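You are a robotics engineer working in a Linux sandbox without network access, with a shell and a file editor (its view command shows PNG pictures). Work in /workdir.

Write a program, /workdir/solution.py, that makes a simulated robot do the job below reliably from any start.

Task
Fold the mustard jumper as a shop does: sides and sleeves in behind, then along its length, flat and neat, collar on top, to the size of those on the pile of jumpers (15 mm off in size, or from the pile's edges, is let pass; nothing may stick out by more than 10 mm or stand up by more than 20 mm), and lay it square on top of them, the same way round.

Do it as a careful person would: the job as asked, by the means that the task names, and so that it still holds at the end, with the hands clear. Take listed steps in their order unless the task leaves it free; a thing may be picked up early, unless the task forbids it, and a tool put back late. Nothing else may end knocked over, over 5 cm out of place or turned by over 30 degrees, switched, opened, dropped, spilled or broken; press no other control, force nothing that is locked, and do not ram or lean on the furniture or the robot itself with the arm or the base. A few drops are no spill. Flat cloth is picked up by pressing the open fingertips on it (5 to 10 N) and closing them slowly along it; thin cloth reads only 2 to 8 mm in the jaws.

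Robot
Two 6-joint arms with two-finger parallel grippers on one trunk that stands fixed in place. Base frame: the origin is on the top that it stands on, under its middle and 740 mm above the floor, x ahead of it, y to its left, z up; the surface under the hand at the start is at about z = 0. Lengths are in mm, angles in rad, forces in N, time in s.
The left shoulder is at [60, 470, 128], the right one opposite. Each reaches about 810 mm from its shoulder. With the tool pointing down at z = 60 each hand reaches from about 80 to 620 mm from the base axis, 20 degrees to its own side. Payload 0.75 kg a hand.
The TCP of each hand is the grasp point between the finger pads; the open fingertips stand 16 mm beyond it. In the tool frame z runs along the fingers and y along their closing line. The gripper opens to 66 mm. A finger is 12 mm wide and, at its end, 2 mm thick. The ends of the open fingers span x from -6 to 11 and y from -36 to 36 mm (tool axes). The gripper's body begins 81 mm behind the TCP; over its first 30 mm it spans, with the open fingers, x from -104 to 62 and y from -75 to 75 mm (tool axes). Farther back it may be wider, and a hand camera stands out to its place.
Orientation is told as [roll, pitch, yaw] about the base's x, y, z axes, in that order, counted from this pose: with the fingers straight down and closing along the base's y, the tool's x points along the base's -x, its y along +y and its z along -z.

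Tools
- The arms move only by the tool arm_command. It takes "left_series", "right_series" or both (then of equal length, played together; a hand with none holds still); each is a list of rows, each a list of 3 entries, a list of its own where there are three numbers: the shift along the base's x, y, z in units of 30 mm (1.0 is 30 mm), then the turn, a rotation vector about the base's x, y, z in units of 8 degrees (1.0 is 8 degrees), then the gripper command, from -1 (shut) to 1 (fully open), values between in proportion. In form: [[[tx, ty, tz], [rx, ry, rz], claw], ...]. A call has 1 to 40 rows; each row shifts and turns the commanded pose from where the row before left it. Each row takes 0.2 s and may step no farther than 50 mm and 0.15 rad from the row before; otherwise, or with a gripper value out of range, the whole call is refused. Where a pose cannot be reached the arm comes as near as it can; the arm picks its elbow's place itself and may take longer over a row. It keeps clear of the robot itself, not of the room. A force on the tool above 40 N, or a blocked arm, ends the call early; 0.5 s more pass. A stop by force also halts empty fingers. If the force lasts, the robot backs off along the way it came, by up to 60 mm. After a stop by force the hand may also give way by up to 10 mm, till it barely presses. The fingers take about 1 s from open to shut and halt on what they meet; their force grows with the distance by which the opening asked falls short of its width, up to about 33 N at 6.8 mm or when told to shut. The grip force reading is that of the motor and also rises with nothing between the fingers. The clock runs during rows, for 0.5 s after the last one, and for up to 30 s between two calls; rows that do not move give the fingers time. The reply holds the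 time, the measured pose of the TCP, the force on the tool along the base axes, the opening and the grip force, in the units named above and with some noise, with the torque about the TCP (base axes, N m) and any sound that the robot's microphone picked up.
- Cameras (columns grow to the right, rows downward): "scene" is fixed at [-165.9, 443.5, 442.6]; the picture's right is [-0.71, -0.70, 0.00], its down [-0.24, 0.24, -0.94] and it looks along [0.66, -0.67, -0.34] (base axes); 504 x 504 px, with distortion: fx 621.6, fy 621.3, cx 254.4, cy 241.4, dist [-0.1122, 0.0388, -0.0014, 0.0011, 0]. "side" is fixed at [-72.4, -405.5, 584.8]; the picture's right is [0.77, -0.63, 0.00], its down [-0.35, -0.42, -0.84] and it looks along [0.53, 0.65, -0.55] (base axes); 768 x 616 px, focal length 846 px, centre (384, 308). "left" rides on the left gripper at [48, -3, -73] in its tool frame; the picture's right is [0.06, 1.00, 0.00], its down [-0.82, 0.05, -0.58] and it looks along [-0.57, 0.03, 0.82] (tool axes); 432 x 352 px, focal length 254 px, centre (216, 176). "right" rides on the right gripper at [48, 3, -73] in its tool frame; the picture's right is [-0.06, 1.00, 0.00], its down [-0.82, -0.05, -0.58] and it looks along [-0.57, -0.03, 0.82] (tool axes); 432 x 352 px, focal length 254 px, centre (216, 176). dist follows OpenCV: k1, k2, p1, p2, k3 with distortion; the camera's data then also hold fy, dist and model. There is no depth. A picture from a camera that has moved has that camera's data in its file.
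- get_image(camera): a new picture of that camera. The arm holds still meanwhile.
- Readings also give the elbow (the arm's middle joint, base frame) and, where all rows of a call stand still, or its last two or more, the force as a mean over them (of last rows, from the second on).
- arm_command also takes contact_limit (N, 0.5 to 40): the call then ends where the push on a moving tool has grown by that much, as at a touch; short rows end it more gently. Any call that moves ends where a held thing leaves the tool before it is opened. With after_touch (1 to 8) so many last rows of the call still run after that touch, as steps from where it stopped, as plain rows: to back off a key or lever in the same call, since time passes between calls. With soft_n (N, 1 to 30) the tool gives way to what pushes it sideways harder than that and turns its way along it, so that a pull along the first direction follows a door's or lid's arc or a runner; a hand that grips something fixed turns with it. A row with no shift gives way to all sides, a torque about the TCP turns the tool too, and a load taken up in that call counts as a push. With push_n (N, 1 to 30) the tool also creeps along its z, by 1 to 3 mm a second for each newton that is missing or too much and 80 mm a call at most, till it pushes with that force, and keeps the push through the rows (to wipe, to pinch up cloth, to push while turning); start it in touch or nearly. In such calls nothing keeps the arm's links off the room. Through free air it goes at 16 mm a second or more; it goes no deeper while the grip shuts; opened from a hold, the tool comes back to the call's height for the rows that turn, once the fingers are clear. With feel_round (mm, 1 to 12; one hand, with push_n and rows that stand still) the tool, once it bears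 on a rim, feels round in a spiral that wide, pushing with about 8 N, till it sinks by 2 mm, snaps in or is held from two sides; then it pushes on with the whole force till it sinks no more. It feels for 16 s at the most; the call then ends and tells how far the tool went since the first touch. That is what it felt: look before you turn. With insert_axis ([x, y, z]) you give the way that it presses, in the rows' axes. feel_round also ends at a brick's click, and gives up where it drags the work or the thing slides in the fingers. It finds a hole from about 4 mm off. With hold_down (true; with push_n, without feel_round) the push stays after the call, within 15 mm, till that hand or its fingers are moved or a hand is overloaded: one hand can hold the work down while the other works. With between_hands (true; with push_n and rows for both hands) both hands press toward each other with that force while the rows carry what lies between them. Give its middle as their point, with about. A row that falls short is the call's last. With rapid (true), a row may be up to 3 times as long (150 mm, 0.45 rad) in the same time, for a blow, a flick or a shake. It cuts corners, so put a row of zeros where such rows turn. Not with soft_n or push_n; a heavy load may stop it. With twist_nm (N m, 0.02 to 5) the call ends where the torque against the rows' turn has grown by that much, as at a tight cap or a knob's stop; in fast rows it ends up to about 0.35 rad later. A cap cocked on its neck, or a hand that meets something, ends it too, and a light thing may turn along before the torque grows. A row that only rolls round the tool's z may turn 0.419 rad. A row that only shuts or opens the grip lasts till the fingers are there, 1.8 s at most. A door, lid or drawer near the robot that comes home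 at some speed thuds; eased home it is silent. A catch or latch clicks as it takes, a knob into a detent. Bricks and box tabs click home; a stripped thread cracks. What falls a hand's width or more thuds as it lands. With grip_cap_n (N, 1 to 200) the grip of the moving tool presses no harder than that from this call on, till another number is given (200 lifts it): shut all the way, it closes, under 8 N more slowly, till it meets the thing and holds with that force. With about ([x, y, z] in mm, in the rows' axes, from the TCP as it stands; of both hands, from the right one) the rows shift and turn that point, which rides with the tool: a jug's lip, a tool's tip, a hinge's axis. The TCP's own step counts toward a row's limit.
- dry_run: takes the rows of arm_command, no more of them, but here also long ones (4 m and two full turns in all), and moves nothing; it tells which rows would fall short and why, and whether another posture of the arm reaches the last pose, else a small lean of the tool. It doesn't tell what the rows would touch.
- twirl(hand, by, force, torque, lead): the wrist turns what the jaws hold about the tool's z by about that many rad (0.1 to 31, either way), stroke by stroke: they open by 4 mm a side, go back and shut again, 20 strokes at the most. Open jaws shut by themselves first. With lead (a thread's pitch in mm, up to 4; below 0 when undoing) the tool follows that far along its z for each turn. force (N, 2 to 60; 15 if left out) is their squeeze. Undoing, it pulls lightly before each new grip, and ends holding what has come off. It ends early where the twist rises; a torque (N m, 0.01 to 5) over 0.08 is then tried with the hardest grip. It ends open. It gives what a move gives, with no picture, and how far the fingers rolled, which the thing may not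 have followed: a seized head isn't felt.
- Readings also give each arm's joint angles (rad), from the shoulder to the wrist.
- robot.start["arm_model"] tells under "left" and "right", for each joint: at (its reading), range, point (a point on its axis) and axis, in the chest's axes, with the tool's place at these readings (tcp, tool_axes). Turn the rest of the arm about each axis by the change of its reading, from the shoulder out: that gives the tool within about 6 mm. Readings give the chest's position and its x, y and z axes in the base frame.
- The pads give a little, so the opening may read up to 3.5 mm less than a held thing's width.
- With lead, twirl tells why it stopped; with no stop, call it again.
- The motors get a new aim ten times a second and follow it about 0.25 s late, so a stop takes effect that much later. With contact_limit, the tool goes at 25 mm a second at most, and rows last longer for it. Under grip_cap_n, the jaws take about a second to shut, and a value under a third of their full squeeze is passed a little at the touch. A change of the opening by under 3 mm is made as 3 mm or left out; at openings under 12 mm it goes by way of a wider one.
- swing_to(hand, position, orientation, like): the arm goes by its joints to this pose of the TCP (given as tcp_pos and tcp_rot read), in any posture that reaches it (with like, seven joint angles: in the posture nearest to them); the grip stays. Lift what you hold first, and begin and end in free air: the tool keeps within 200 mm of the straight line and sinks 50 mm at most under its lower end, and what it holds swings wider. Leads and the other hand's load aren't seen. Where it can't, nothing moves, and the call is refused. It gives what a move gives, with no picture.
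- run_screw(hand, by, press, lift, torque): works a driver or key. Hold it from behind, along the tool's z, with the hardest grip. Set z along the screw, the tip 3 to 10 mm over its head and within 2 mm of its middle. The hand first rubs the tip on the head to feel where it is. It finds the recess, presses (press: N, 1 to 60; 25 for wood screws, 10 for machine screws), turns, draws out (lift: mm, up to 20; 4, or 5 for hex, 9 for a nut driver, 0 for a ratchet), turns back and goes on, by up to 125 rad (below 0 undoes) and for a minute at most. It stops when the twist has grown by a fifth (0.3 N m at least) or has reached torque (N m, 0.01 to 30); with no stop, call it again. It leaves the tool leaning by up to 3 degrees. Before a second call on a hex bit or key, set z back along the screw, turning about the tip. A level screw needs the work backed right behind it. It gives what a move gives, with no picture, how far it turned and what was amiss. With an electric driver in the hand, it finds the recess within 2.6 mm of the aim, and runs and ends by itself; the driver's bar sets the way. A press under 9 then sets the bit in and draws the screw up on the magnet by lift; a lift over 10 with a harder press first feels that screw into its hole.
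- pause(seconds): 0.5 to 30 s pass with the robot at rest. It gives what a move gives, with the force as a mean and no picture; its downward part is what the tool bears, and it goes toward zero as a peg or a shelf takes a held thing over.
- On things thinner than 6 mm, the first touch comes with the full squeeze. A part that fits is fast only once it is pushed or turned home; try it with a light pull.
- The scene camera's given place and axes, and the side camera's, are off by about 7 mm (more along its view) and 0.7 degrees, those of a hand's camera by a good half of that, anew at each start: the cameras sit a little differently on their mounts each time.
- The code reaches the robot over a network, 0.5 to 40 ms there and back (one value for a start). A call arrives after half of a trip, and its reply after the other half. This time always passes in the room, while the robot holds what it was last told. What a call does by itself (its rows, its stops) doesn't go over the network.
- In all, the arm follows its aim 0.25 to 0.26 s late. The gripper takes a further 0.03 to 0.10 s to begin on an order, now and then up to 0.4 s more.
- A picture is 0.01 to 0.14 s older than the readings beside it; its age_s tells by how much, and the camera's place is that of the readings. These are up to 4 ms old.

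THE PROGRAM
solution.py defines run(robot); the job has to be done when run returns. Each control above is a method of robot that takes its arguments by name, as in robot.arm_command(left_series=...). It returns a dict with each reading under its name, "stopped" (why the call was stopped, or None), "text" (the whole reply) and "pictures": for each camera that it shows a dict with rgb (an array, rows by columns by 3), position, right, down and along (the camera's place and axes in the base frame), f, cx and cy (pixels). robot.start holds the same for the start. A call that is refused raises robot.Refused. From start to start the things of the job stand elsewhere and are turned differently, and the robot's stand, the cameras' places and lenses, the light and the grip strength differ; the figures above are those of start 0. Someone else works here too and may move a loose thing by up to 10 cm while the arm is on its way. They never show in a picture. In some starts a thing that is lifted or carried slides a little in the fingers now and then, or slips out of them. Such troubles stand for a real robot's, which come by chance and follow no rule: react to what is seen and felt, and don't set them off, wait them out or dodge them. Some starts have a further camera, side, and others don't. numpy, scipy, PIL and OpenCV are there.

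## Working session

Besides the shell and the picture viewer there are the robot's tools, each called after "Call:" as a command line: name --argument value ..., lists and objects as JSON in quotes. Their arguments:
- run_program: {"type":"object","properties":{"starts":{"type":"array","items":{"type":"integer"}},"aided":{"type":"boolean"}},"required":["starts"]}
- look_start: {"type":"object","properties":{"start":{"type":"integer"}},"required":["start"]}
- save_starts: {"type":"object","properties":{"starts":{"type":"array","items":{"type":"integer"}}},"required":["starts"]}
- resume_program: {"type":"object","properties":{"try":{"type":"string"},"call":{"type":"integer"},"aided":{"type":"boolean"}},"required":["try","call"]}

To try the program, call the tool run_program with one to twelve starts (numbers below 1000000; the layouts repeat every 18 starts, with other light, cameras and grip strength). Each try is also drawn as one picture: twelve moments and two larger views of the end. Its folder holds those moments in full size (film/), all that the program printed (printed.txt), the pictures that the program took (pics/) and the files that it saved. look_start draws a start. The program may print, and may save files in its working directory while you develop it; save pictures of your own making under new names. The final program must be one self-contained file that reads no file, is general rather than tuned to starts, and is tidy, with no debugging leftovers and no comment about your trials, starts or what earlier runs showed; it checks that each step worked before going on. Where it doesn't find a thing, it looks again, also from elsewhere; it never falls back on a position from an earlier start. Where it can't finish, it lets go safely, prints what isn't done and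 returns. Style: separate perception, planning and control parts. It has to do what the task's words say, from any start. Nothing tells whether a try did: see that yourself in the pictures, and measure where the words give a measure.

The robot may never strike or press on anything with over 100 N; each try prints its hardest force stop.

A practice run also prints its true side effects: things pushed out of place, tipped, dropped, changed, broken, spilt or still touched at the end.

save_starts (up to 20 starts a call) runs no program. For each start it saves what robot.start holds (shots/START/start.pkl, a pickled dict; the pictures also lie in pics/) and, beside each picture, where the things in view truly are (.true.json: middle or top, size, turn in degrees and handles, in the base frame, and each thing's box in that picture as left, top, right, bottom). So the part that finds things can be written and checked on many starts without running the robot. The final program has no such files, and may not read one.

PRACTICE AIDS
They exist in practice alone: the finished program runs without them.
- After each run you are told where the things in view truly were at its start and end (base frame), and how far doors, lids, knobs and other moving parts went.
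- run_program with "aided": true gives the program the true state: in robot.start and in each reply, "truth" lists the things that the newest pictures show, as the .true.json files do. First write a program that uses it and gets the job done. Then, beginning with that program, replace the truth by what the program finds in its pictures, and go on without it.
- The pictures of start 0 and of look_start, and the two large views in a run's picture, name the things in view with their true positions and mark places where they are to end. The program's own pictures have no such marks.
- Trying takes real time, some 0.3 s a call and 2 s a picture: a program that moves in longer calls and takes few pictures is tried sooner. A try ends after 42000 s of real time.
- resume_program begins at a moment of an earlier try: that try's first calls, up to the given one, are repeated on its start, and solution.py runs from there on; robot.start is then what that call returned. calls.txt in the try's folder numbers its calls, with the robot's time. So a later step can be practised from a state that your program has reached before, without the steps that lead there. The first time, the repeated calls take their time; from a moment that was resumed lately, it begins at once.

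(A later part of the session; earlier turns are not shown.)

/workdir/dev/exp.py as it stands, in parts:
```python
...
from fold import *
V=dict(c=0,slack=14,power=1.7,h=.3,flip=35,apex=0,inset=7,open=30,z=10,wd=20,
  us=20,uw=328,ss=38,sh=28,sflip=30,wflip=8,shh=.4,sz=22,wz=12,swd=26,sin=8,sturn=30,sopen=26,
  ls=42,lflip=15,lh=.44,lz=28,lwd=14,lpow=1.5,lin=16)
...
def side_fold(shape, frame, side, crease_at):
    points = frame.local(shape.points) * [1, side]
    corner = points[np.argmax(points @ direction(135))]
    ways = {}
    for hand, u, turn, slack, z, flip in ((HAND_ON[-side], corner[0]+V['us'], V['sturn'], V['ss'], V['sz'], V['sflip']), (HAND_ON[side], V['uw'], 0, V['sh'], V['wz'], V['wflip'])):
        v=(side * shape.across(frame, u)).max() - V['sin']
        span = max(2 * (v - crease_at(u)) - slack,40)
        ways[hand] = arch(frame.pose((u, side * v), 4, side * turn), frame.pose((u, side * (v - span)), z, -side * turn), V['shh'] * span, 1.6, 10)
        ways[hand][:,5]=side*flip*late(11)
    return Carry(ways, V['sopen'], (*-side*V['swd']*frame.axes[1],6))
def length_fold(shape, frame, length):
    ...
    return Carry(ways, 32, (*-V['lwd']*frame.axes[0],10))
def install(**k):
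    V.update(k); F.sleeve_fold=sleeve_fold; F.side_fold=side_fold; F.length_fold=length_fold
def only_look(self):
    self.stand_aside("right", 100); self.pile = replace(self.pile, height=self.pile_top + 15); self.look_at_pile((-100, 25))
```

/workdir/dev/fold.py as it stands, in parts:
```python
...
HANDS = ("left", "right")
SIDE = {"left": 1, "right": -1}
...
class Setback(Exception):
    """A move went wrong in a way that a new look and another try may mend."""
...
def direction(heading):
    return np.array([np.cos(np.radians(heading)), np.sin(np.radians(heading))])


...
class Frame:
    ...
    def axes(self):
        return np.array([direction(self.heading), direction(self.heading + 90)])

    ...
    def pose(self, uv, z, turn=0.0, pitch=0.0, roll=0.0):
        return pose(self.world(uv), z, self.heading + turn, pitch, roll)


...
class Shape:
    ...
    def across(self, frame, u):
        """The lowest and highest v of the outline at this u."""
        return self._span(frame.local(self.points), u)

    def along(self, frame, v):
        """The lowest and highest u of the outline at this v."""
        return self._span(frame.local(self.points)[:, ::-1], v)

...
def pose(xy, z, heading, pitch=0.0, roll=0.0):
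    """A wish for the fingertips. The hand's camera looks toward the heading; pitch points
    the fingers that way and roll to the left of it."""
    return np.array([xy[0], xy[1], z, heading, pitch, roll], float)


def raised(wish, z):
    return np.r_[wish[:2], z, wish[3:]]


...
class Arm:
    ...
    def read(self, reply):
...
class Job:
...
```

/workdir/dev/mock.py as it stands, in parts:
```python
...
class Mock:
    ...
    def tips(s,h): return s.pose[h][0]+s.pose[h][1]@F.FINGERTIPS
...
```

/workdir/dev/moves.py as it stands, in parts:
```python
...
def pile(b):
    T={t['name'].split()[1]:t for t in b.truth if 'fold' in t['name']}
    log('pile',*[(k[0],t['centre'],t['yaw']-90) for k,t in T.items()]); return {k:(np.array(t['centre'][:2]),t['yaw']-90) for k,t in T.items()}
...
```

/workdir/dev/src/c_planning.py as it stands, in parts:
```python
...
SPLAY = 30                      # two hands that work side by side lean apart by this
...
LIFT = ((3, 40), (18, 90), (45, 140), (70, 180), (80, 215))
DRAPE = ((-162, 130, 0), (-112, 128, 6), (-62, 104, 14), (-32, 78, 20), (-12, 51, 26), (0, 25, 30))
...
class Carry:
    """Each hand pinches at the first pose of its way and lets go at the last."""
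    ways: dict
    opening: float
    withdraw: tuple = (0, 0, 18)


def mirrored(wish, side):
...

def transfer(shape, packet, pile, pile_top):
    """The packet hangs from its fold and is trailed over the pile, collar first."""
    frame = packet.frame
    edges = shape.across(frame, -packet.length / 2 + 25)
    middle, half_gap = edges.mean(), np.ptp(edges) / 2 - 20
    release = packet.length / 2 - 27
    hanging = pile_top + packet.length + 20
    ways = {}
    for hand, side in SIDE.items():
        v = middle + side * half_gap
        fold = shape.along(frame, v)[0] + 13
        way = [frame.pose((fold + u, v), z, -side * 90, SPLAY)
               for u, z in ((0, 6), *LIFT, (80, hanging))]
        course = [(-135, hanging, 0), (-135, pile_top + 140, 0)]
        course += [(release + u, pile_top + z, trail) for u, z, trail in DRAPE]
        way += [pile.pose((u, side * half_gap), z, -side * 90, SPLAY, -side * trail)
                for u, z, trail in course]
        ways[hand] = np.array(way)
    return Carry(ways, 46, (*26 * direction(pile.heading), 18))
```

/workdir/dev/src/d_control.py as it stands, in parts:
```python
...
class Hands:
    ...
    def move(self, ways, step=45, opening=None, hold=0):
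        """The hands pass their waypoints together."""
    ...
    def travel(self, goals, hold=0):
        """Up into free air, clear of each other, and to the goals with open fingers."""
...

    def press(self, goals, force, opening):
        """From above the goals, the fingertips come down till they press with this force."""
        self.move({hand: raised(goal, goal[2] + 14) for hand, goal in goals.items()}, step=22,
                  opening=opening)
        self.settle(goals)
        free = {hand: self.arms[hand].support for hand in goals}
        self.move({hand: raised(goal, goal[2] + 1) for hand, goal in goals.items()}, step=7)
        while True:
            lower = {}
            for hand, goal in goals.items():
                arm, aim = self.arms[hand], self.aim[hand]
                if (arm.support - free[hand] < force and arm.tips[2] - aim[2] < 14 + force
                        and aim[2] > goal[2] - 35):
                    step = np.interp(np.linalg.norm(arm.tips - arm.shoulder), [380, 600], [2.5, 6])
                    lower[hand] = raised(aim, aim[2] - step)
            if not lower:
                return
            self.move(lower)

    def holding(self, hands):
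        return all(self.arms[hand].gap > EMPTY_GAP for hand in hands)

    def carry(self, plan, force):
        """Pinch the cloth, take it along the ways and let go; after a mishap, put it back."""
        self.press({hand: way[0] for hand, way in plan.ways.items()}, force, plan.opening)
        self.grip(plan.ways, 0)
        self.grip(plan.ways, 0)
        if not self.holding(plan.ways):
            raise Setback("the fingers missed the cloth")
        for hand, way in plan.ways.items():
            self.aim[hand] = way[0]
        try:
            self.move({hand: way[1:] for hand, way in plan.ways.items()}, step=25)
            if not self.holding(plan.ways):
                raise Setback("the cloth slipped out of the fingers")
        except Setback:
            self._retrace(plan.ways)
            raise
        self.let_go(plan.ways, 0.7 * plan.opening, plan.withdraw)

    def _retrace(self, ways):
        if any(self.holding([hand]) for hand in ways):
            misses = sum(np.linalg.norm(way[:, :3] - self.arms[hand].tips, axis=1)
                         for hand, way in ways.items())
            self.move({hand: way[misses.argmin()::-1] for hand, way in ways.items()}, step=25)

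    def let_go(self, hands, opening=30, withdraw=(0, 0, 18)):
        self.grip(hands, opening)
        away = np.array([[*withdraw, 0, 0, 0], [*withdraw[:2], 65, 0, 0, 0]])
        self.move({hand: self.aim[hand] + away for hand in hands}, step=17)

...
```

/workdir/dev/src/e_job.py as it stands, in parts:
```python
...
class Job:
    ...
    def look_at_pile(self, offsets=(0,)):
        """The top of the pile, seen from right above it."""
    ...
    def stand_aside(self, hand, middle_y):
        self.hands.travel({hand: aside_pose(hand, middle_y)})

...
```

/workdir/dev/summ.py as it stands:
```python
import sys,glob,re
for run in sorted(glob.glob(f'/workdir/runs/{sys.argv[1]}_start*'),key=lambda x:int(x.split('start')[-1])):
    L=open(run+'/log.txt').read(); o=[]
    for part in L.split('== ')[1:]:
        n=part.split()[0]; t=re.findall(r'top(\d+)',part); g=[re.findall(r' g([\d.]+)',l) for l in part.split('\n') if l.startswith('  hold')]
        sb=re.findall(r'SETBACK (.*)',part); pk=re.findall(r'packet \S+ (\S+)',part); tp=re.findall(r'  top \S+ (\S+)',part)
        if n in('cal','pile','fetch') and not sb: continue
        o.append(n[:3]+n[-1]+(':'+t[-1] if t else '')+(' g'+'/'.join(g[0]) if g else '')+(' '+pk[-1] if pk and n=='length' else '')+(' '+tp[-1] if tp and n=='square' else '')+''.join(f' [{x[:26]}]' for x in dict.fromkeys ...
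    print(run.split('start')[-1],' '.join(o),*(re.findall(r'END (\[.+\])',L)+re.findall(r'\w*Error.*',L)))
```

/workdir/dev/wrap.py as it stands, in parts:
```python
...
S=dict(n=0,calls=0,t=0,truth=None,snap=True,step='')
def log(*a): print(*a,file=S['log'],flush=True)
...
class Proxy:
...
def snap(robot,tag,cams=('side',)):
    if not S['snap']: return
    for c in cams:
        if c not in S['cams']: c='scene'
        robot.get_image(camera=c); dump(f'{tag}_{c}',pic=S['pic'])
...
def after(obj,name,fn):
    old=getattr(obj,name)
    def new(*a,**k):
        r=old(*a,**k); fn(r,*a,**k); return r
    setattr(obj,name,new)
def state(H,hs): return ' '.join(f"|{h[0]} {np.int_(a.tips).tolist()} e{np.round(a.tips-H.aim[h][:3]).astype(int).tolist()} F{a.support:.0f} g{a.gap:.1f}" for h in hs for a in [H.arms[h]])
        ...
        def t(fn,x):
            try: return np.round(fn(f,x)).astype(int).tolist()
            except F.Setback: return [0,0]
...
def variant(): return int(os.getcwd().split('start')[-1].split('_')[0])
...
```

```bash
cd /workdir/dev; python3 - <<'E'
p='src/d_control.py'; s=open(p).read()
s=s.replace('''            self.move({hand: way[1:] for hand, way in plan.ways.items()}, step=25)
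            if not self.holding(plan.ways):
                raise Setback("the cloth slipped out of the fingers")
        except Setback:
            self._retrace(plan.ways)
            raise
        self.let_go(plan.ways, 0.7 * plan.opening, plan.withdraw)
''','''            self.move({hand: [*way[1:-1], raised(way[-1], way[-1][2] + 8)]
                       for hand, way in plan.ways.items()}, step=25)
            if not self.holding(plan.ways):
                raise Setback("the cloth slipped out of the fingers")
        except Setback:
            self._retrace(plan.ways)
            raise
        self.level({hand: way[-1][2] for hand, way in plan.ways.items()})
        self.let_go(plan.ways, plan.release, plan.withdraw)
''')
s=s.replace('''    def press(self, goals, force, opening):''','''    def level(self, heights):
        """Bring the fingertips to these heights, whatever the joints give."""
        for _ in range(3):
            misses = {hand: z - self.arms[hand].tips[2] for hand, z in heights.items()}
            late = {hand: raised(self.aim[hand], self.aim[hand][2] + np.clip(miss, -10, 10))
                    for hand, miss in misses.items() if abs(miss) > 2.5}
            if not late:
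                return
            self.move(late)

    def press(self, goals, force, opening):''')
open(p,'w').write(s)
p='src/c_planning.py'; s=open(p).read()
s=s.replace("    withdraw: tuple = (0, 0, 18)\n","    withdraw: tuple = (0, 0, 18)\n    release: float = 22\n")
open(p,'w').write(s)
p='exp.py'; s=open(p).read()
s=s.replace("(*-side*V['swd']*frame.axes[1],6))","(*-side*V['swd']*frame.axes[1],18),V['srel'])")
s=s.replace("frame.pose((u, side * (v - span)), z, -side * turn)","frame.pose((u+V['stretch']*(1 if u>200 else -1), side * (v - span)), z, -side * turn)")
s=s.replace("V=dict(c=0,","V=dict(srel=22,stretch=0,tin=20,tz=25,trail=30,topen=46,tpick=13,trel=32,tnarrow=0,tend=27,c=-9,").replace("h=.3,","h=.27,").replace("us=20,","us=14,").replace("sturn=30","sturn=38").replace("swd=26","swd=12").replace("sz=22,wz=12","sz=24,wz=16").replace("lz=28","lz=32").replace("z=10,wd=20","z=14,wd=20").replace("lh=.44","lh=.38")
s=s.replace("def install(**k):",'''def transfer(shape, packet, pile, pile_top):
    frame = packet.frame
    edges = shape.across(frame, -packet.length / 2 + 25)
    middle, half_gap = edges.mean(), np.ptp(edges) / 2 - V['tin']
    release = packet.length / 2 - V['tend']
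    hanging = pile_top + packet.length + 20
    ways = {}
    for hand, side in SIDE.items():
        v = middle + side * half_gap
        fold = shape.along(frame, v)[0] + V['tpick']
        way = [frame.pose((fold + u, v), z, -side * 90, SPLAY) for u, z in ((0, 6), *LIFT, (80, hanging))]
        course = [(-135, hanging, 0), (-135, pile_top + 140, 0)]
        course += [(release + u, pile_top + z+(V['tz']-25)*(z<80), trail*V['trail']/30) for u, z, trail in DRAPE]
        way += [pile.pose((u, side * (half_gap-V['tnarrow'])), z, -side * 90, SPLAY, -side * trail) for u, z, trail in course]
        ways[hand] = np.array(way)
    return Carry(ways, V['topen'], (*26 * direction(pile.heading),18),V['trel'])
def install(**k):
    F.transfer=transfer''')
a=s.index("def only_look")
s=s[:a]+'''def only_look(self):
    import wrap
    self.stand_aside("right", 100); below=self.pile.frame; self.pile = replace(self.pile, height=self.pile_top + 15); laid,_=self.look_at_pile((-100, 25)); wrap.snap(self.hands.robot,'square_before')
    for u in (42,-12):
        goals={h:laid.frame.pose((u,SIDE[h]*55),self.pile_top+28,-SIDE[h]*90,SPLAY) for h in HANDS}
        self.hands.travel({h:raised(g,g[2]+45) for h,g in goals.items()}); self.hands.press(goals,6,66); self.hands.move({h:raised(g,g[2]+45) for h,g in goals.items()},step=20)
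    self.stand_aside("right", 100); self.look_at_pile((-100, 25))
def closeups():
    import wrap
    def f(r,H,hs):
        wrap.log('  level',wrap.state(H,hs))
        if wrap.S['step'] in('side1','side2','lay'): wrap.snap(H.robot,wrap.S['step']+'_close',cams=list(hs))
    wrap.after(F.Hands,'level',f)
'''
open(p,'w').write(s)
p='summ.py'; s=open(p).read()
s=s.replace("(':'+t[-1] if t else '')","(':'+(t[0]+'>' if n=='square' else '')+t[-1] if t else '')").replace("re.findall(r'END (\\[.+\\])',L)","re.findall(r'END (\\[[^\\]]+\\])',L)").replace("if n in('cal','pile','fetch') and","if n in('cal','pile','fetch','lay0','return','clear') and")
open(p,'w').write(s)
E
./build.sh; export OMP_NUM_THREADS=1; (EXP="trail=45" python3 mock.py 9 &  EXP="tin=32" python3 mock.py 15; wait) 2>&1 | cut -c1-220
cat > ../solution.py <<'E'
import sys; sys.path.insert(0,'/workdir/dev')
import wrap, exp, fold
S1=dict(); S2=dict(sflip=0,wflip=0,swd=0,sopen=22,sin=4,sz=26,wz=18); S3=dict(swd=0,stretch=4,sopen=28,sin=5); S4=dict(sz=32,wz=26,srel=44,sopen=30,sin=9)
T1=dict(); T2=dict(trail=45,tz=20); T3=dict(tin=32,tnarrow=2)
VAR={9:{**S1,**T1},27:{**S2,**T1,'c':-12},45:{**S3,**T1,'c':-6},63:{**S4,**T1},
 6:{**S1,**T2,'c':-12},24:{**S2,**T2},42:{**S3,**T2},60:{**S4,**T2,'c':-6},
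 15:{**S1,**T3,'c':-6},33:{**S2,**T3},51:{**S3,**T3,'c':-12},69:{**S4,**T3,'c':-12}}
def run(robot):
    exp.install(**VAR[wrap.variant()]); exp.closeups(); fold.Job.square_on_pile=exp.only_look; wrap.run(robot,until='return')
E
```

```text
15 [137.0, -60.0] (400,560,-10.0) -> (399,561,-11.3) END [] t 277 real 21 calls 226 drags 3 reseen 0
     lay clash 10 [230. 166. 276.] [214.  74. 277.]
9 [134.0, 0.0] (299,556,7.0) -> (297,559,6.2) END [] t 285 real 22 calls 239 drags 4 reseen 0
     return pile 5 left [345.  61.  16.]
```

```bash
cd /workdir; ls; ls dev dev/src; cat solution.py; cat dev/exp.py
```

```text
dev
pics
runs
shots
solution.py
start0
dev:
__pycache__
armfit.py
build.sh
caltest.py
camerr.py
core.py
exp.py
fold.py
kin.py
lay2.py
layers.py
layouts.pk
lib0.py
look.py
mock.py
moves.py
outline.py
piletest.py
sheet.py
src
summ.py
tips.py
util.py
wrap.py

dev/src:
a_base.py
b_perception.py
c_planning.py
d_control.py
e_job.py
import sys; sys.path.insert(0,'/workdir/dev')
import wrap, exp, fold
S1=dict(); S2=dict(sflip=0,wflip=0,swd=0,sopen=22,sin=4,sz=26,wz=18); S3=dict(swd=0,stretch=4,sopen=28,sin=5); S4=dict(sz=32,wz=26,srel=44,sopen=30,sin=9)
T1=dict(); T2=dict(trail=45,tz=20); T3=dict(tin=32,tnarrow=2)
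VAR={9:{**S1,**T1},27:{**S2,**T1,'c':-12},45:{**S3,**T1,'c':-6},63:{**S4,**T1},
 6:{**S1,**T2,'c':-12},24:{**S2,**T2},42:{**S3,**T2},60:{**S4,**T2,'c':-6},
 15:{**S1,**T3,'c':-6},33:{**S2,**T3},51:{**S3,**T3,'c':-12},69:{**S4,**T3,'c':-12}}
def run(robot):
    exp.install(**VAR[wrap.variant()]); exp.closeups(); fold.Job.square_on_pile=exp.only_look; wrap.run(robot,until='return')
"""Variants of the planning functions for experiments."""
import numpy as np, fold as F
from fold import *
V=dict(srel=22,stretch=0,tin=20,tz=25,trail=30,topen=46,tpick=13,trel=32,tnarrow=0,tend=27,c=-9,slack=14,power=1.7,h=.27,flip=35,apex=0,inset=7,open=30,z=14,wd=20,
  us=14,uw=328,ss=38,sh=28,sflip=30,wflip=8,shh=.4,sz=24,wz=16,swd=12,sin=8,sturn=38,sopen=26,
  ls=42,lflip=15,lh=.38,lz=32,lwd=14,lpow=1.5,lin=16)
def late(n): return np.clip(2*np.linspace(0,1,n)-.8,0,1)
def sleeve_fold(shape, frame, side):
    v=dict(V); v.update(V.get('L' if side>0 else 'R',{}))
    points = frame.local(shape.points) * [1, side]
    points = points[points[:, 1] > FOLDED_SLEEVE_REACH - 10]
    root = ARMPIT + [-48, 18]
    lengths = np.linalg.norm(points - root, axis=1)
    cuff = points[lengths > lengths.max() - 8].mean(axis=0)
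    pick = cuff - v['inset'] * unit(cuff - root)
    normal = direction(v['c'] + 90)
    full = 2 * (pick - ARMPIT) @ normal
    span = full - v['slack']
    place = pick - span * normal
    way = arch(frame.pose(pick * [1, side], 4, -side * 40),
               frame.pose(place * [1, side], v['z'], side * (40 + 2 * v['c']),0,side*v['flip']),
               v['h']*full - 14, v['power'], 14)
    s=np.linspace(0,1,15)
    way[:,:2]+=np.outer(np.sin(np.pi*s)**1.5*v['apex'],frame.axes[0])
    way[:,5]=side*v['flip']*late(15)
    return Carry({HAND_ON[side]: way}, v['open'], (*v['wd']*direction(frame.heading+side*(2*v['c']-50)),12))
def side_fold(shape, frame, side, crease_at):
    points = frame.local(shape.points) * [1, side]
    corner = points[np.argmax(points @ direction(135))]
    ways = {}
    for hand, u, turn, slack, z, flip in ((HAND_ON[-side], corner[0]+V['us'], V['sturn'], V['ss'], V['sz'], V['sflip']), (HAND_ON[side], V['uw'], 0, V['sh'], V['wz'], V['wflip'])):
        v=(side * shape.across(frame, u)).max() - V['sin']
        span = max(2 * (v - crease_at(u)) - slack,40)
        ways[hand] = arch(frame.pose((u, side * v), 4, side * turn), frame.pose((u+V['stretch']*(1 if u>200 else -1), side * (v - span)), z, -side * turn), V['shh'] * span, 1.6, 10)
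        ways[hand][:,5]=side*flip*late(11)
    return Carry(ways, V['sopen'], (*-side*V['swd']*frame.axes[1],18),V['srel'])
def length_fold(shape, frame, length):
    top = frame.local(shape.points)[:, 0].min()
    edges = shape.across(frame, 340)
    ways = {}
    for hand, side in SIDE.items():
        v = side * ((side * edges).max() - V['lin'])
        hem = shape.along(frame, v)[1] - 9
        span = 2 * (hem - top - length) - V['ls']
        ways[hand] = arch(frame.pose((hem, v), 4, -side * 90, SPLAY), frame.pose((hem - span, v), V['lz'], -side * 90, SPLAY), V['lh'] * span, V['lpow'], 16)
        ways[hand][:,5]=side*V['lflip']*late(17)
    return Carry(ways, 32, (*-V['lwd']*frame.axes[0],10))
def transfer(shape, packet, pile, pile_top):
    frame = packet.frame
    edges = shape.across(frame, -packet.length / 2 + 25)
    middle, half_gap = edges.mean(), np.ptp(edges) / 2 - V['tin']
    release = packet.length / 2 - V['tend']
    hanging = pile_top + packet.length + 20
    ways = {}
    for hand, side in SIDE.items():
        v = middle + side * half_gap
        fold = shape.along(frame, v)[0] + V['tpick']
        way = [frame.pose((fold + u, v), z, -side * 90, SPLAY) for u, z in ((0, 6), *LIFT, (80, hanging))]
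        course = [(-135, hanging, 0), (-135, pile_top + 140, 0)]
        course += [(release + u, pile_top + z+(V['tz']-25)*(z<80), trail*V['trail']/30) for u, z, trail in DRAPE]
        way += [pile.pose((u, side * (half_gap-V['tnarrow'])), z, -side * 90, SPLAY, -side * trail) for u, z, trail in course]
        ways[hand] = np.array(way)
    return Carry(ways, V['topen'], (*26 * direction(pile.heading),18),V['trel'])
def install(**k):
    F.transfer=transfer
    V.update(k); F.sleeve_fold=sleeve_fold; F.side_fold=side_fold; F.length_fold=length_fold
def only_look(self):
    import wrap
    self.stand_aside("right", 100); below=self.pile.frame; self.pile = replace(self.pile, height=self.pile_top + 15); laid,_=self.look_at_pile((-100, 25)); wrap.snap(self.hands.robot,'square_before')
    for u in (42,-12):
        goals={h:laid.frame.pose((u,SIDE[h]*55),self.pile_top+28,-SIDE[h]*90,SPLAY) for h in HANDS}
        self.hands.travel({h:raised(g,g[2]+45) for h,g in goals.items()}); self.hands.press(goals,6,66); self.hands.move({h:raised(g,g[2]+45) for h,g in goals.items()},step=20)
    self.stand_aside("right", 100); self.look_at_pile((-100, 25))
def closeups():
    import wrap
    def f(r,H,hs):
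        wrap.log('  level',wrap.state(H,hs))
        if wrap.S['step'] in('side1','side2','lay'): wrap.snap(H.robot,wrap.S['step']+'_close',cams=list(hs))
    wrap.after(F.Hands,'level',f)
```

```bash
cd /workdir/dev; wc -l src/*; cat src/c_planning.py
```

```text
  290 src/a_base.py
  265 src/b_perception.py
  238 src/c_planning.py
  214 src/d_control.py
  315 src/e_job.py
 1322 total
# ---------------------------------------------------------------------------------------------
# Planning
# ---------------------------------------------------------------------------------------------

WORK_X = 140                    # where the neck lies best for both hands
PARKING = (295, -150)           # where the packet waits for the pile
LOADING = (335, 165)            # where both hands reach over the pile
SPLAY = 30                      # two hands that work side by side lean apart by this
SLEEVE_CREASE = -19             # its heading in the jumper's frame
FOLDED_SLEEVE_REACH = 220
STRIP_SPREAD = 10               # the strip widens by this when it is folded along its length
SHOULDER_SLACK, HEM_SLACK = 30, 26      # cloth that a side's crease and its pinch use up
LENGTH_SLACK = 36                       # the same for the fold along the length
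PILE_RIM = 8                    # the pile's corners stand out beyond its outline
CALIBRATION_POSES = ((-90, 150, 260, 0, -15, -15), (-60, 130, 250, 50, -20, -20),
                     (-130, 120, 170, 10, 20, -20), (-70, 230, 230, -60, 0, 0),
                     (70, 150, 200, -120, -10, 15), (20, 260, 150, -90, 15, 0))
LIFT = ((3, 40), (18, 90), (45, 140), (70, 180), (80, 215))
DRAPE = ((-162, 130, 0), (-112, 128, 6), (-62, 104, 14), (-32, 78, 20), (-12, 51, 26), (0, 25, 30))


@dataclass
class Carry:
    """Each hand pinches at the first pose of its way and lets go at the last."""
    ways: dict
    opening: float
    withdraw: tuple = (0, 0, 18)
    release: float = 22


def mirrored(wish, side):
    return np.asarray(wish, float) * [1, side, 1, side, 1, side]


def calibration_poses(centre):
    return [{hand: mirrored(wish, SIDE[hand]) + [centre[0], centre[1] / 2, 0, 0, 0, 0]
             for hand in HANDS} for wish in CALIBRATION_POSES]


def survey_pose(arm, frame, half_width, stagger):
    """Above the hand's own edge of the jumper, or as near to that as the arm reaches. The hands
    are staggered, so that each sees past its fingers to one end."""
    side = SIDE[arm.hand]
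    ahead = stagger * side * (1 if frame.y > 0 else -1)
    wish = frame.pose((ahead, side * half_width), 330, -side * 90, -2)
    while arm.stretch(wish) > EASY_REACH - 5 and wish[2] > 200:
        wish += [0, 8 * np.sign(arm.shoulder[1] - wish[1]), -6, 0, 0, 0]
    return wish


def uncrossed(wishes):
    """The same poses, with each hand drawn out to its own side of the other."""
    if len(wishes) < 2:
        return wishes
    gap = wishes["left"][1] - wishes["right"][1]
    outward = max(0, 110 - gap / 2) if gap < 90 else 0
    return {hand: wish + [0, SIDE[hand] * outward, 0, 0, 0, 0] for hand, wish in wishes.items()}


def aside_pose(hand, middle_y):
    return pose((290, middle_y + SIDE[hand] * 360), 260, -SIDE[hand] * 90)


def overhead_poses(arm, frame, z, offsets, half_size=135):
    """Poses with the camera at these offsets over the frame and all round it in view."""
    def poses(heading):
        for offset in offsets:
            pitch = -np.degrees(np.arctan2(half_size + offset, z - 90))
            camera = np.r_[frame.origin + offset * direction(heading), z]
            tips = camera + tool_axes(heading, pitch, 0) @ CAMERA_TO_TIPS
            yield pose(tips, tips[2], heading, pitch)

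    def awkwardness(heading):
        twist = abs(heading - bearing(frame.origin - arm.shoulder[:2]))
        lean = max(np.linalg.norm(turn_between(arm.leaned(wish), tool_axes(*wish[3:])))
                   for wish in poses(heading))
        return np.degrees(lean) + 0.01 * abs(heading) + max(0, twist - 140)

    return list(poses(min((frame.heading + turn for turn in (-180, -90, 0, 90)), key=awkwardness)))


def arch(start, end, height, power, count):
    """A way over a crease, flatter than a half circle so that the cloth stays slack."""
    angles = np.linspace(0, np.pi, count + 1)
    radii = (np.abs(np.cos(angles)) ** power + np.sin(angles) ** power) ** (-1 / power)
    way = np.linspace(start, end, count + 1)
    way[:, :2] = (start[:2] + end[:2]) / 2 - np.outer(radii * np.cos(angles), (end - start)[:2] / 2)
    way[:, 2] += height * radii * np.sin(angles)
    return way


def sleeve_fold(shape, frame, side):
    """The cuff goes across the back, over a crease through the armpit."""
    points = frame.local(shape.points) * [1, side]
    points = points[points[:, 1] > FOLDED_SLEEVE_REACH - 10]
    root = ARMPIT + [-48, 18]
    lengths = np.linalg.norm(points - root, axis=1)
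    cuff = points[lengths > lengths.max() - 8].mean(axis=0)
    pick = cuff - 7 * unit(cuff - root)
    normal = direction(SLEEVE_CREASE + 90)
    span = 2 * (pick - ARMPIT) @ normal - 14
    place = pick - span * normal
    way = arch(frame.pose(pick * [1, side], 4, -side * 40),
               frame.pose(place * [1, side], 10, side * (40 + 2 * SLEEVE_CREASE)),
               span / 2 - 8, 1.5, 14)
    return Carry({HAND_ON[side]: way}, 30)


def side_fold(shape, frame, side, crease_at):
    """The far hand takes the shoulder, the near one the waist; crease_at(u) is the crease's v."""
    points = frame.local(shape.points) * [1, side]
    diagonal = direction(135)
    shoulder = points[np.argmax(points @ diagonal)] - 11 * diagonal
    waist = np.array([325, (side * shape.across(frame, 325)).max() - 9])
    ways = {}
    for hand, (u, v), turn, slack in ((HAND_ON[-side], shoulder, 45, SHOULDER_SLACK),
                                      (HAND_ON[side], waist, 0, HEM_SLACK)):
        span = 2 * (v - crease_at(u)) - slack
        ways[hand] = arch(frame.pose((u, side * v), 4, side * turn),
                          frame.pose((u, side * (v - span)), 14, side * turn),
                          0.4 * span, 1.6, 10)
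    return Carry(ways, 30)


def length_fold(shape, frame, length):
    """Both corners of the hem go up to the collar."""
    top = frame.local(shape.points)[:, 0].min()
    edges = shape.across(frame, 340)
    ways = {}
    for hand, side in SIDE.items():
        v = side * ((side * edges).max() - 16)
        hem = shape.along(frame, v)[1] - 9
        span = 2 * (hem - top - length) - LENGTH_SLACK
        ways[hand] = arch(frame.pose((hem, v), 4, -side * 90, SPLAY),
                          frame.pose((hem - span, v), 28, -side * 90, SPLAY),
                          0.44 * span, 1.5, 16)
    return Carry(ways, 32)


def gliding(start, goal, grips, z):
    """Ways for hands that stay at their (u, v) while the frame goes from start to goal."""
    count = int(max(np.linalg.norm(goal.origin - start.origin) / 15,
                    abs(goal.heading - start.heading) / 5)) + 2
    frames = [start.toward(goal, share) for share in np.linspace(0, 1, count)]
    return {hand: np.array([frame.pose(uv, z, turn, pitch) for frame in frames])
            for hand, (uv, turn, pitch) in grips.items()}


def side_by_side(u, v, half_gap):
    return {hand: ((u, v + side * half_gap), -side * 90, SPLAY) for hand, side in SIDE.items()}


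def pull(shape, frame, goal):
    """Two pressing hands draw the jumper toward the goal by its leading edge."""
    along, across = frame.local(goal.origin)
    if abs(along) > max(0.8 * abs(across), 20):
        u = 65 if along < 0 else 310
        grips = side_by_side(u, shape.across(frame, u).mean(), 65)
        goal = frame.moved(along, np.clip(across, -0.7 * abs(along), 0.7 * abs(along)),
                           goal.heading - frame.heading)
    else:
        side = 1 if across > 0 else -1
        v = side * (min((side * shape.across(frame, u)).max() for u in (90, 280)) - 40)
        far = 1 if frame.toward(goal, 0.5).world((280, v))[1] > 0 else -1
        grips = {HAND_ON[far]: ((280, v), -far * 90, 20), HAND_ON[-far]: ((90, v), far * 90, 20)}
    return gliding(frame, goal, grips, 8), goal


def turning_stroke(packet, goal):
    """Two pressing hands take the packet toward the goal, by a quarter turn at the most."""
    strokes = np.ceil(max(abs(goal.heading - packet.heading), 1) / 90)
    end = packet.toward(goal, 1 / strokes)
    end = replace(end, x=max(end.x, goal.x))
    turn = end.heading - packet.heading
    return gliding(replace(packet, heading=-turn / 2), replace(end, heading=turn / 2),
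                   side_by_side(0, 0, 58), 22), end


def push_offset(length, crab, turn):
    """How far beside the middle of its face a pile must be pushed to go this way."""
    return abs(92 * np.sin(np.radians(crab)) + 7000 * np.radians(turn) / length)


def loading_place(home):
    """The pile's frame for loading, turned so that one push takes it home again."""
    chord = home.origin - LOADING

    def trouble(heading):
        crab = bearing(chord) - 90 - (heading + home.heading) / 2
        return push_offset(np.linalg.norm(chord), crab, home.heading - heading) \
            + 0.5 * abs(heading + 12)

    return Frame(*LOADING, min(range(-25, 6), key=trouble))


def pile_push(start, goal, half_size):
    """The left hand's way along one face of the pile, and where that takes the pile."""
    chord = goal.origin - start.origin
    length, turn = np.linalg.norm(chord), goal.heading - start.heading
    course = wrapped(bearing(chord) - start.heading - turn / 2)
    face = 90 * round(course / 90)
    crab = course - face
    share = min(1, 24 / max(push_offset(length, crab, turn), 1e-6))
    length *= np.cos(np.radians(crab * (1 - share)))
    crab, turn = crab * share, turn * share
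    count = int(length / 15) + 1
    frames = [start]
    for _ in range(count):
        step = direction(face + crab + turn / count / 2) * length / count
        frames.append(frames[-1].moved(*step, turn / count))
    behind = -direction(face) * half_size
    lean = (face, 32) if face in (0, -90) else (face - 180 * np.sign(face), -32)
    way = [frame.pose(behind, 6, *lean) for frame in frames]
    clear = [frame.pose(behind - 28 * direction(face), 6, *lean) for frame in (start, frames[-1])]
    return np.array([clear[0], *way, clear[1]]), frames[-1]


def transfer(shape, packet, pile, pile_top):
    """The packet hangs from its fold and is trailed over the pile, collar first."""
    frame = packet.frame
    edges = shape.across(frame, -packet.length / 2 + 25)
    middle, half_gap = edges.mean(), np.ptp(edges) / 2 - 20
    release = packet.length / 2 - 27
    hanging = pile_top + packet.length + 20
    ways = {}
    for hand, side in SIDE.items():
        v = middle + side * half_gap
        fold = shape.along(frame, v)[0] + 13
        way = [frame.pose((fold + u, v), z, -side * 90, SPLAY)
               for u, z in ((0, 6), *LIFT, (80, hanging))]
        course = [(-135, hanging, 0), (-135, pile_top + 140, 0)]
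        course += [(release + u, pile_top + z, trail) for u, z, trail in DRAPE]
        way += [pile.pose((u, side * half_gap), z, -side * 90, SPLAY, -side * trail)
                for u, z, trail in course]
        ways[hand] = np.array(way)
    return Carry(ways, 46, (*26 * direction(pile.heading), 18))
```

Call:
run_program --starts '[9,27,45,63,6,24,42,60,15,33,51,69]' --aided true

```text
start 9: the program ran to its end; ended at 366 s after 313 calls; force stops 0; side effects: fj pile was pushed out of place; picture: runs/024_start9/film.png
truly, at the start (base frame, mm): mustard jumper middle [317.0, 0.0, 2.0], its own corners (two of the hem, then the upper outer ends) [[418.0, 353.0, 6.0], [418.0, -353.0, 6.0], [175.0, -164.0, 1.0], [175.0, 164.0, 1.0]], the middle of its top edge [134.0, 0.0, 2.0], 100% lying open; folded blue jumper middle [299.0, 556.0, 64.0], turned 97.0 degrees; folded red jumper middle [295.0, 545.0, 38.0], turned 98.0 degrees; folded green jumper middle [302.0, 543.0, 13.0], turned 95.0 degrees
truly, at the end (base frame, mm): mustard jumper middle [370.0, 177.0, 92.0], its own corners (two of the hem, then the upper outer ends) [[427.0, 232.0, 91.0], [410.0, 132.0, 92.0], [304.0, 176.0, 87.0], [311.0, 119.0, 86.0]], the middle of its top edge [248.0, 175.0, 78.0], 24% lying open; folded blue jumper middle [341.0, 170.0, 64.0], turned 95.0 degrees; folded red jumper middle [337.0, 162.0, 38.0], turned 96.0 degrees; folded green jumper middle [343.0, 161.0, 13.0], turned 94.0 degrees

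start 27: the program ran to its end; ended at 227 s after 180 calls; force stops 0; side effects: none; picture: runs/024_start27/film.png
truly, at the start (base frame, mm): mustard jumper middle [317.0, 0.0, 2.0], its own corners (two of the hem, then the upper outer ends) [[418.0, 353.0, 6.0], [418.0, -353.0, 6.0], [175.0, -164.0, 1.0], [175.0, 164.0, 1.0]], the middle of its top edge [134.0, 0.0, 2.0], 100% lying open
truly, at the end (base frame, mm): mustard jumper middle [317.0, -7.0, 7.0], its own corners (two of the hem, then the upper outer ends) [[342.0, -78.0, 8.0], [327.0, 46.0, 18.0], [199.0, -59.0, 17.0], [202.0, 128.0, 6.0]], the middle of its top edge [152.0, -28.0, 2.0], 56% lying open; folded green jumper middle [302.0, 543.0, 13.0], turned 95.0 degrees; folded red jumper middle [295.0, 545.0, 38.0], turned 98.0 degrees; folded blue jumper middle [299.0, 556.0, 64.0], turned 97.0 degrees

start 45: the program ran to its end; ended at 377 s after 326 calls; force stops 0; side effects: fj pile was pushed out of place; picture: runs/024_start45/film.png
truly, at the start (base frame, mm): mustard jumper middle [317.0, 0.0, 2.0], its own corners (two of the hem, then the upper outer ends) [[418.0, 353.0, 6.0], [418.0, -353.0, 6.0], [175.0, -164.0, 1.0], [175.0, 164.0, 1.0]], the middle of its top edge [134.0, 0.0, 2.0], 100% lying open
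truly, at the end (base frame, mm): mustard jumper middle [363.0, 174.0, 90.0], its own corners (two of the hem, then the upper outer ends) [[403.0, 233.0, 83.0], [395.0, 133.0, 83.0], [288.0, 192.0, 84.0], [293.0, 99.0, 86.0]], the middle of its top edge [242.0, 169.0, 72.0], 25% lying open; folded blue jumper middle [340.0, 170.0, 64.0], turned 96.0 degrees; folded red jumper middle [335.0, 162.0, 38.0], turned 97.0 degrees; folded green jumper middle [342.0, 161.0, 13.0], turned 95.0 degrees

start 63: the program ran to its end; ended at 373 s after 328 calls; force stops 0; side effects: fj pile was pushed out of place; picture: runs/024_start63/film.png
truly, at the start (base frame, mm): mustard jumper middle [317.0, 0.0, 2.0], its own corners (two of the hem, then the upper outer ends) [[418.0, 353.0, 6.0], [418.0, -353.0, 6.0], [175.0, -164.0, 1.0], [175.0, 164.0, 1.0]], the middle of its top edge [134.0, 0.0, 2.0], 100% lying open; folded blue jumper middle [299.0, 556.0, 64.0], turned 97.0 degrees; folded red jumper middle [295.0, 545.0, 38.0], turned 98.0 degrees; folded green jumper middle [302.0, 543.0, 13.0], turned 95.0 degrees
truly, at the end (base frame, mm): mustard jumper middle [362.0, 163.0, 92.0], its own corners (two of the hem, then the upper outer ends) [[408.0, 221.0, 105.0], [426.0, 109.0, 90.0], [285.0, 186.0, 81.0], [286.0, 118.0, 87.0]], the middle of its top edge [241.0, 156.0, 65.0], 25% lying open; folded blue jumper middle [339.0, 165.0, 64.0], turned 96.0 degrees; folded red jumper middle [335.0, 156.0, 38.0], turned 97.0 degrees; folded green jumper middle [342.0, 155.0, 13.0], turned 95.0 degrees

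start 6: the program ran to its end; ended at 367 s after 317 calls; force stops 0; side effects: fj pile was pushed out of place; picture: runs/024_start6/film.png
truly, at the start (base frame, mm): mustard jumper middle [367.0, -50.0, 2.0], its own corners (two of the hem, then the upper outer ends) [[468.0, 303.0, 6.0], [468.0, -403.0, 6.0], [225.0, -214.0, 1.0], [225.0, 114.0, 1.0]], the middle of its top edge [184.0, -50.0, 2.0], 100% lying open; folded blue jumper middle [336.0, 478.0, 64.0], turned 111.0 degrees; folded red jumper middle [333.0, 465.0, 38.0], turned 112.0 degrees; folded green jumper middle [340.0, 462.0, 13.0], turned 110.0 degrees
truly, at the end (base frame, mm): mustard jumper middle [363.0, 162.0, 93.0], its own corners (two of the hem, then the upper outer ends) [[401.0, 229.0, 109.0], [418.0, 120.0, 97.0], [277.0, 182.0, 81.0], [305.0, 126.0, 83.0]], the middle of its top edge [244.0, 161.0, 56.0], 24% lying open; folded blue jumper middle [346.0, 165.0, 64.0], turned 87.0 degrees; folded red jumper middle [340.0, 166.0, 38.0], turned 88.0 degrees; folded green jumper middle [344.0, 161.0, 13.0], turned 86.0 degrees

start 24: the program ran to its end; ended at 269 s after 236 calls; force stops 0; side effects: none; picture: runs/024_start24/film.png
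truly, at the start (base frame, mm): mustard jumper middle [367.0, -50.0, 2.0], its own corners (two of the hem, then the upper outer ends) [[468.0, 303.0, 6.0], [468.0, -403.0, 6.0], [225.0, -214.0, 1.0], [225.0, 114.0, 1.0]], the middle of its top edge [184.0, -50.0, 2.0], 100% lying open; folded blue jumper middle [336.0, 478.0, 64.0], turned 111.0 degrees; folded red jumper middle [333.0, 465.0, 38.0], turned 112.0 degrees; folded green jumper middle [340.0, 462.0, 13.0], turned 110.0 degrees
truly, at the end (base frame, mm): mustard jumper middle [326.0, 7.0, 7.0], its own corners (two of the hem, then the upper outer ends) [[370.0, -44.0, 11.0], [364.0, 60.0, 13.0], [200.0, -126.0, 3.0], [206.0, 38.0, 17.0]], the middle of its top edge [159.0, 29.0, 2.0], 54% lying open

start 42: the program ran to its end; ended at 358 s after 310 calls; force stops 0; side effects: fj pile was pushed out of place; picture: runs/024_start42/film.png
truly, at the start (base frame, mm): mustard jumper middle [367.0, -50.0, 2.0], its own corners (two of the hem, then the upper outer ends) [[468.0, 303.0, 6.0], [468.0, -403.0, 6.0], [225.0, -214.0, 1.0], [225.0, 114.0, 1.0]], the middle of its top edge [184.0, -50.0, 2.0], 100% lying open; folded blue jumper middle [336.0, 478.0, 64.0], turned 111.0 degrees; folded red jumper middle [333.0, 465.0, 38.0], turned 112.0 degrees; folded green jumper middle [340.0, 462.0, 13.0], turned 110.0 degrees
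truly, at the end (base frame, mm): mustard jumper middle [372.0, 161.0, 93.0], its own corners (two of the hem, then the upper outer ends) [[418.0, 213.0, 95.0], [407.0, 114.0, 94.0], [331.0, 192.0, 81.0], [310.0, 121.0, 78.0]], the middle of its top edge [246.0, 180.0, 73.0], 25% lying open; folded blue jumper middle [343.0, 167.0, 64.0], turned 86.0 degrees; folded red jumper middle [336.0, 167.0, 38.0], turned 87.0 degrees; folded green jumper middle [341.0, 162.0, 13.0], turned 84.0 degrees

start 60: the program ran to its end; ended at 369 s after 319 calls; force stops 0; side effects: fj pile was pushed out of place; picture: runs/024_start60/film.png
truly, at the start (base frame, mm): mustard jumper middle [367.0, -50.0, 2.0], its own corners (two of the hem, then the upper outer ends) [[468.0, 303.0, 6.0], [468.0, -403.0, 6.0], [225.0, -214.0, 1.0], [225.0, 114.0, 1.0]], the middle of its top edge [184.0, -50.0, 2.0], 100% lying open; folded blue jumper middle [336.0, 478.0, 64.0], turned 111.0 degrees; folded red jumper middle [333.0, 465.0, 38.0], turned 112.0 degrees; folded green jumper middle [340.0, 462.0, 13.0], turned 110.0 degrees
truly, at the end (base frame, mm): mustard jumper middle [394.0, 160.0, 94.0], its own corners (two of the hem, then the upper outer ends) [[434.0, 185.0, 88.0], [419.0, 121.0, 96.0], [333.0, 195.0, 78.0], [341.0, 136.0, 87.0]], the middle of its top edge [271.0, 178.0, 78.0], 23% lying open; folded blue jumper middle [344.0, 167.0, 64.0], turned 85.0 degrees; folded red jumper middle [336.0, 170.0, 38.0], turned 86.0 degrees; folded green jumper middle [341.0, 164.0, 13.0], turned 84.0 degrees

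start 15: the program ran to its end; ended at 323 s after 261 calls; force stops 0; side effects: fj pile was pushed out of place; picture: runs/024_start15/film.png
truly, at the start (base frame, mm): mustard jumper middle [320.0, -56.0, 2.0], its own corners (two of the hem, then the upper outer ends) [[413.0, 299.0, 6.0], [429.0, -407.0, 6.0], [182.0, -223.0, 1.0], [175.0, 105.0, 1.0]], the middle of its top edge [137.0, -60.0, 2.0], 100% lying open
truly, at the end (base frame, mm): mustard jumper middle [351.0, 163.0, 89.0], its own corners (two of the hem, then the upper outer ends) [[388.0, 206.0, 86.0], [381.0, 121.0, 84.0], [266.0, 182.0, 83.0], [264.0, 116.0, 79.0]], the middle of its top edge [239.0, 174.0, 52.0], 26% lying open; folded blue jumper middle [341.0, 158.0, 64.0], turned 95.0 degrees; folded red jumper middle [337.0, 150.0, 38.0], turned 96.0 degrees; folded green jumper middle [343.0, 149.0, 13.0], turned 94.0 degrees

start 33: the program ran to its end; ended at 363 s after 308 calls; force stops 0; side effects: fj pile was pushed out of place; picture: runs/024_start33/film.png
truly, at the start (base frame, mm): mustard jumper middle [320.0, -56.0, 2.0], its own corners (two of the hem, then the upper outer ends) [[413.0, 299.0, 6.0], [429.0, -407.0, 6.0], [182.0, -223.0, 1.0], [175.0, 105.0, 1.0]], the middle of its top edge [137.0, -60.0, 2.0], 100% lying open
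truly, at the end (base frame, mm): mustard jumper middle [352.0, 169.0, 91.0], its own corners (two of the hem, then the upper outer ends) [[412.0, 228.0, 87.0], [414.0, 117.0, 84.0], [276.0, 170.0, 83.0], [272.0, 136.0, 78.0]], the middle of its top edge [240.0, 170.0, 57.0], 23% lying open; folded blue jumper middle [341.0, 166.0, 64.0], turned 96.0 degrees; folded red jumper middle [337.0, 156.0, 38.0], turned 97.0 degrees; folded green jumper middle [343.0, 155.0, 13.0], turned 95.0 degrees

start 51: the program ran to its end; ended at 350 s after 302 calls; force stops 0; side effects: fj pile was pushed out of place; picture: runs/024_start51/film.png
truly, at the start (base frame, mm): mustard jumper middle [320.0, -56.0, 2.0], its own corners (two of the hem, then the upper outer ends) [[413.0, 299.0, 6.0], [429.0, -407.0, 6.0], [182.0, -223.0, 1.0], [175.0, 105.0, 1.0]], the middle of its top edge [137.0, -60.0, 2.0], 100% lying open
truly, at the end (base frame, mm): mustard jumper middle [343.0, 170.0, 91.0], its own corners (two of the hem, then the upper outer ends) [[385.0, 228.0, 97.0], [401.0, 141.0, 95.0], [280.0, 187.0, 82.0], [265.0, 137.0, 87.0]], the middle of its top edge [239.0, 171.0, 58.0], 22% lying open; folded blue jumper middle [339.0, 162.0, 64.0], turned 95.0 degrees; folded red jumper middle [335.0, 154.0, 38.0], turned 96.0 degrees; folded green jumper middle [341.0, 153.0, 13.0], turned 94.0 degrees

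start 69: the program ran to its end; ended at 383 s after 336 calls; force stops 0; side effects: fj pile was pushed out of place; picture: runs/024_start69/film.png
truly, at the start (base frame, mm): mustard jumper middle [320.0, -56.0, 2.0], its own corners (two of the hem, then the upper outer ends) [[413.0, 299.0, 6.0], [429.0, -407.0, 6.0], [182.0, -223.0, 1.0], [175.0, 105.0, 1.0]], the middle of its top edge [137.0, -60.0, 2.0], 100% lying open; folded red jumper middle [372.0, 552.0, 38.0], turned 61.0 degrees; folded green jumper middle [374.0, 544.0, 13.0], turned 59.0 degrees
truly, at the end (base frame, mm): mustard jumper middle [341.0, 159.0, 92.0], its own corners (two of the hem, then the upper outer ends) [[370.0, 202.0, 102.0], [396.0, 108.0, 97.0], [260.0, 195.0, 78.0], [259.0, 50.0, 64.0]], the middle of its top edge [235.0, 168.0, 50.0], 24% lying open; folded blue jumper middle [338.0, 161.0, 64.0], turned 95.0 degrees; folded red jumper middle [334.0, 154.0, 38.0], turned 96.0 degrees; folded green jumper middle [341.0, 152.0, 13.0], turned 93.0 degrees
```

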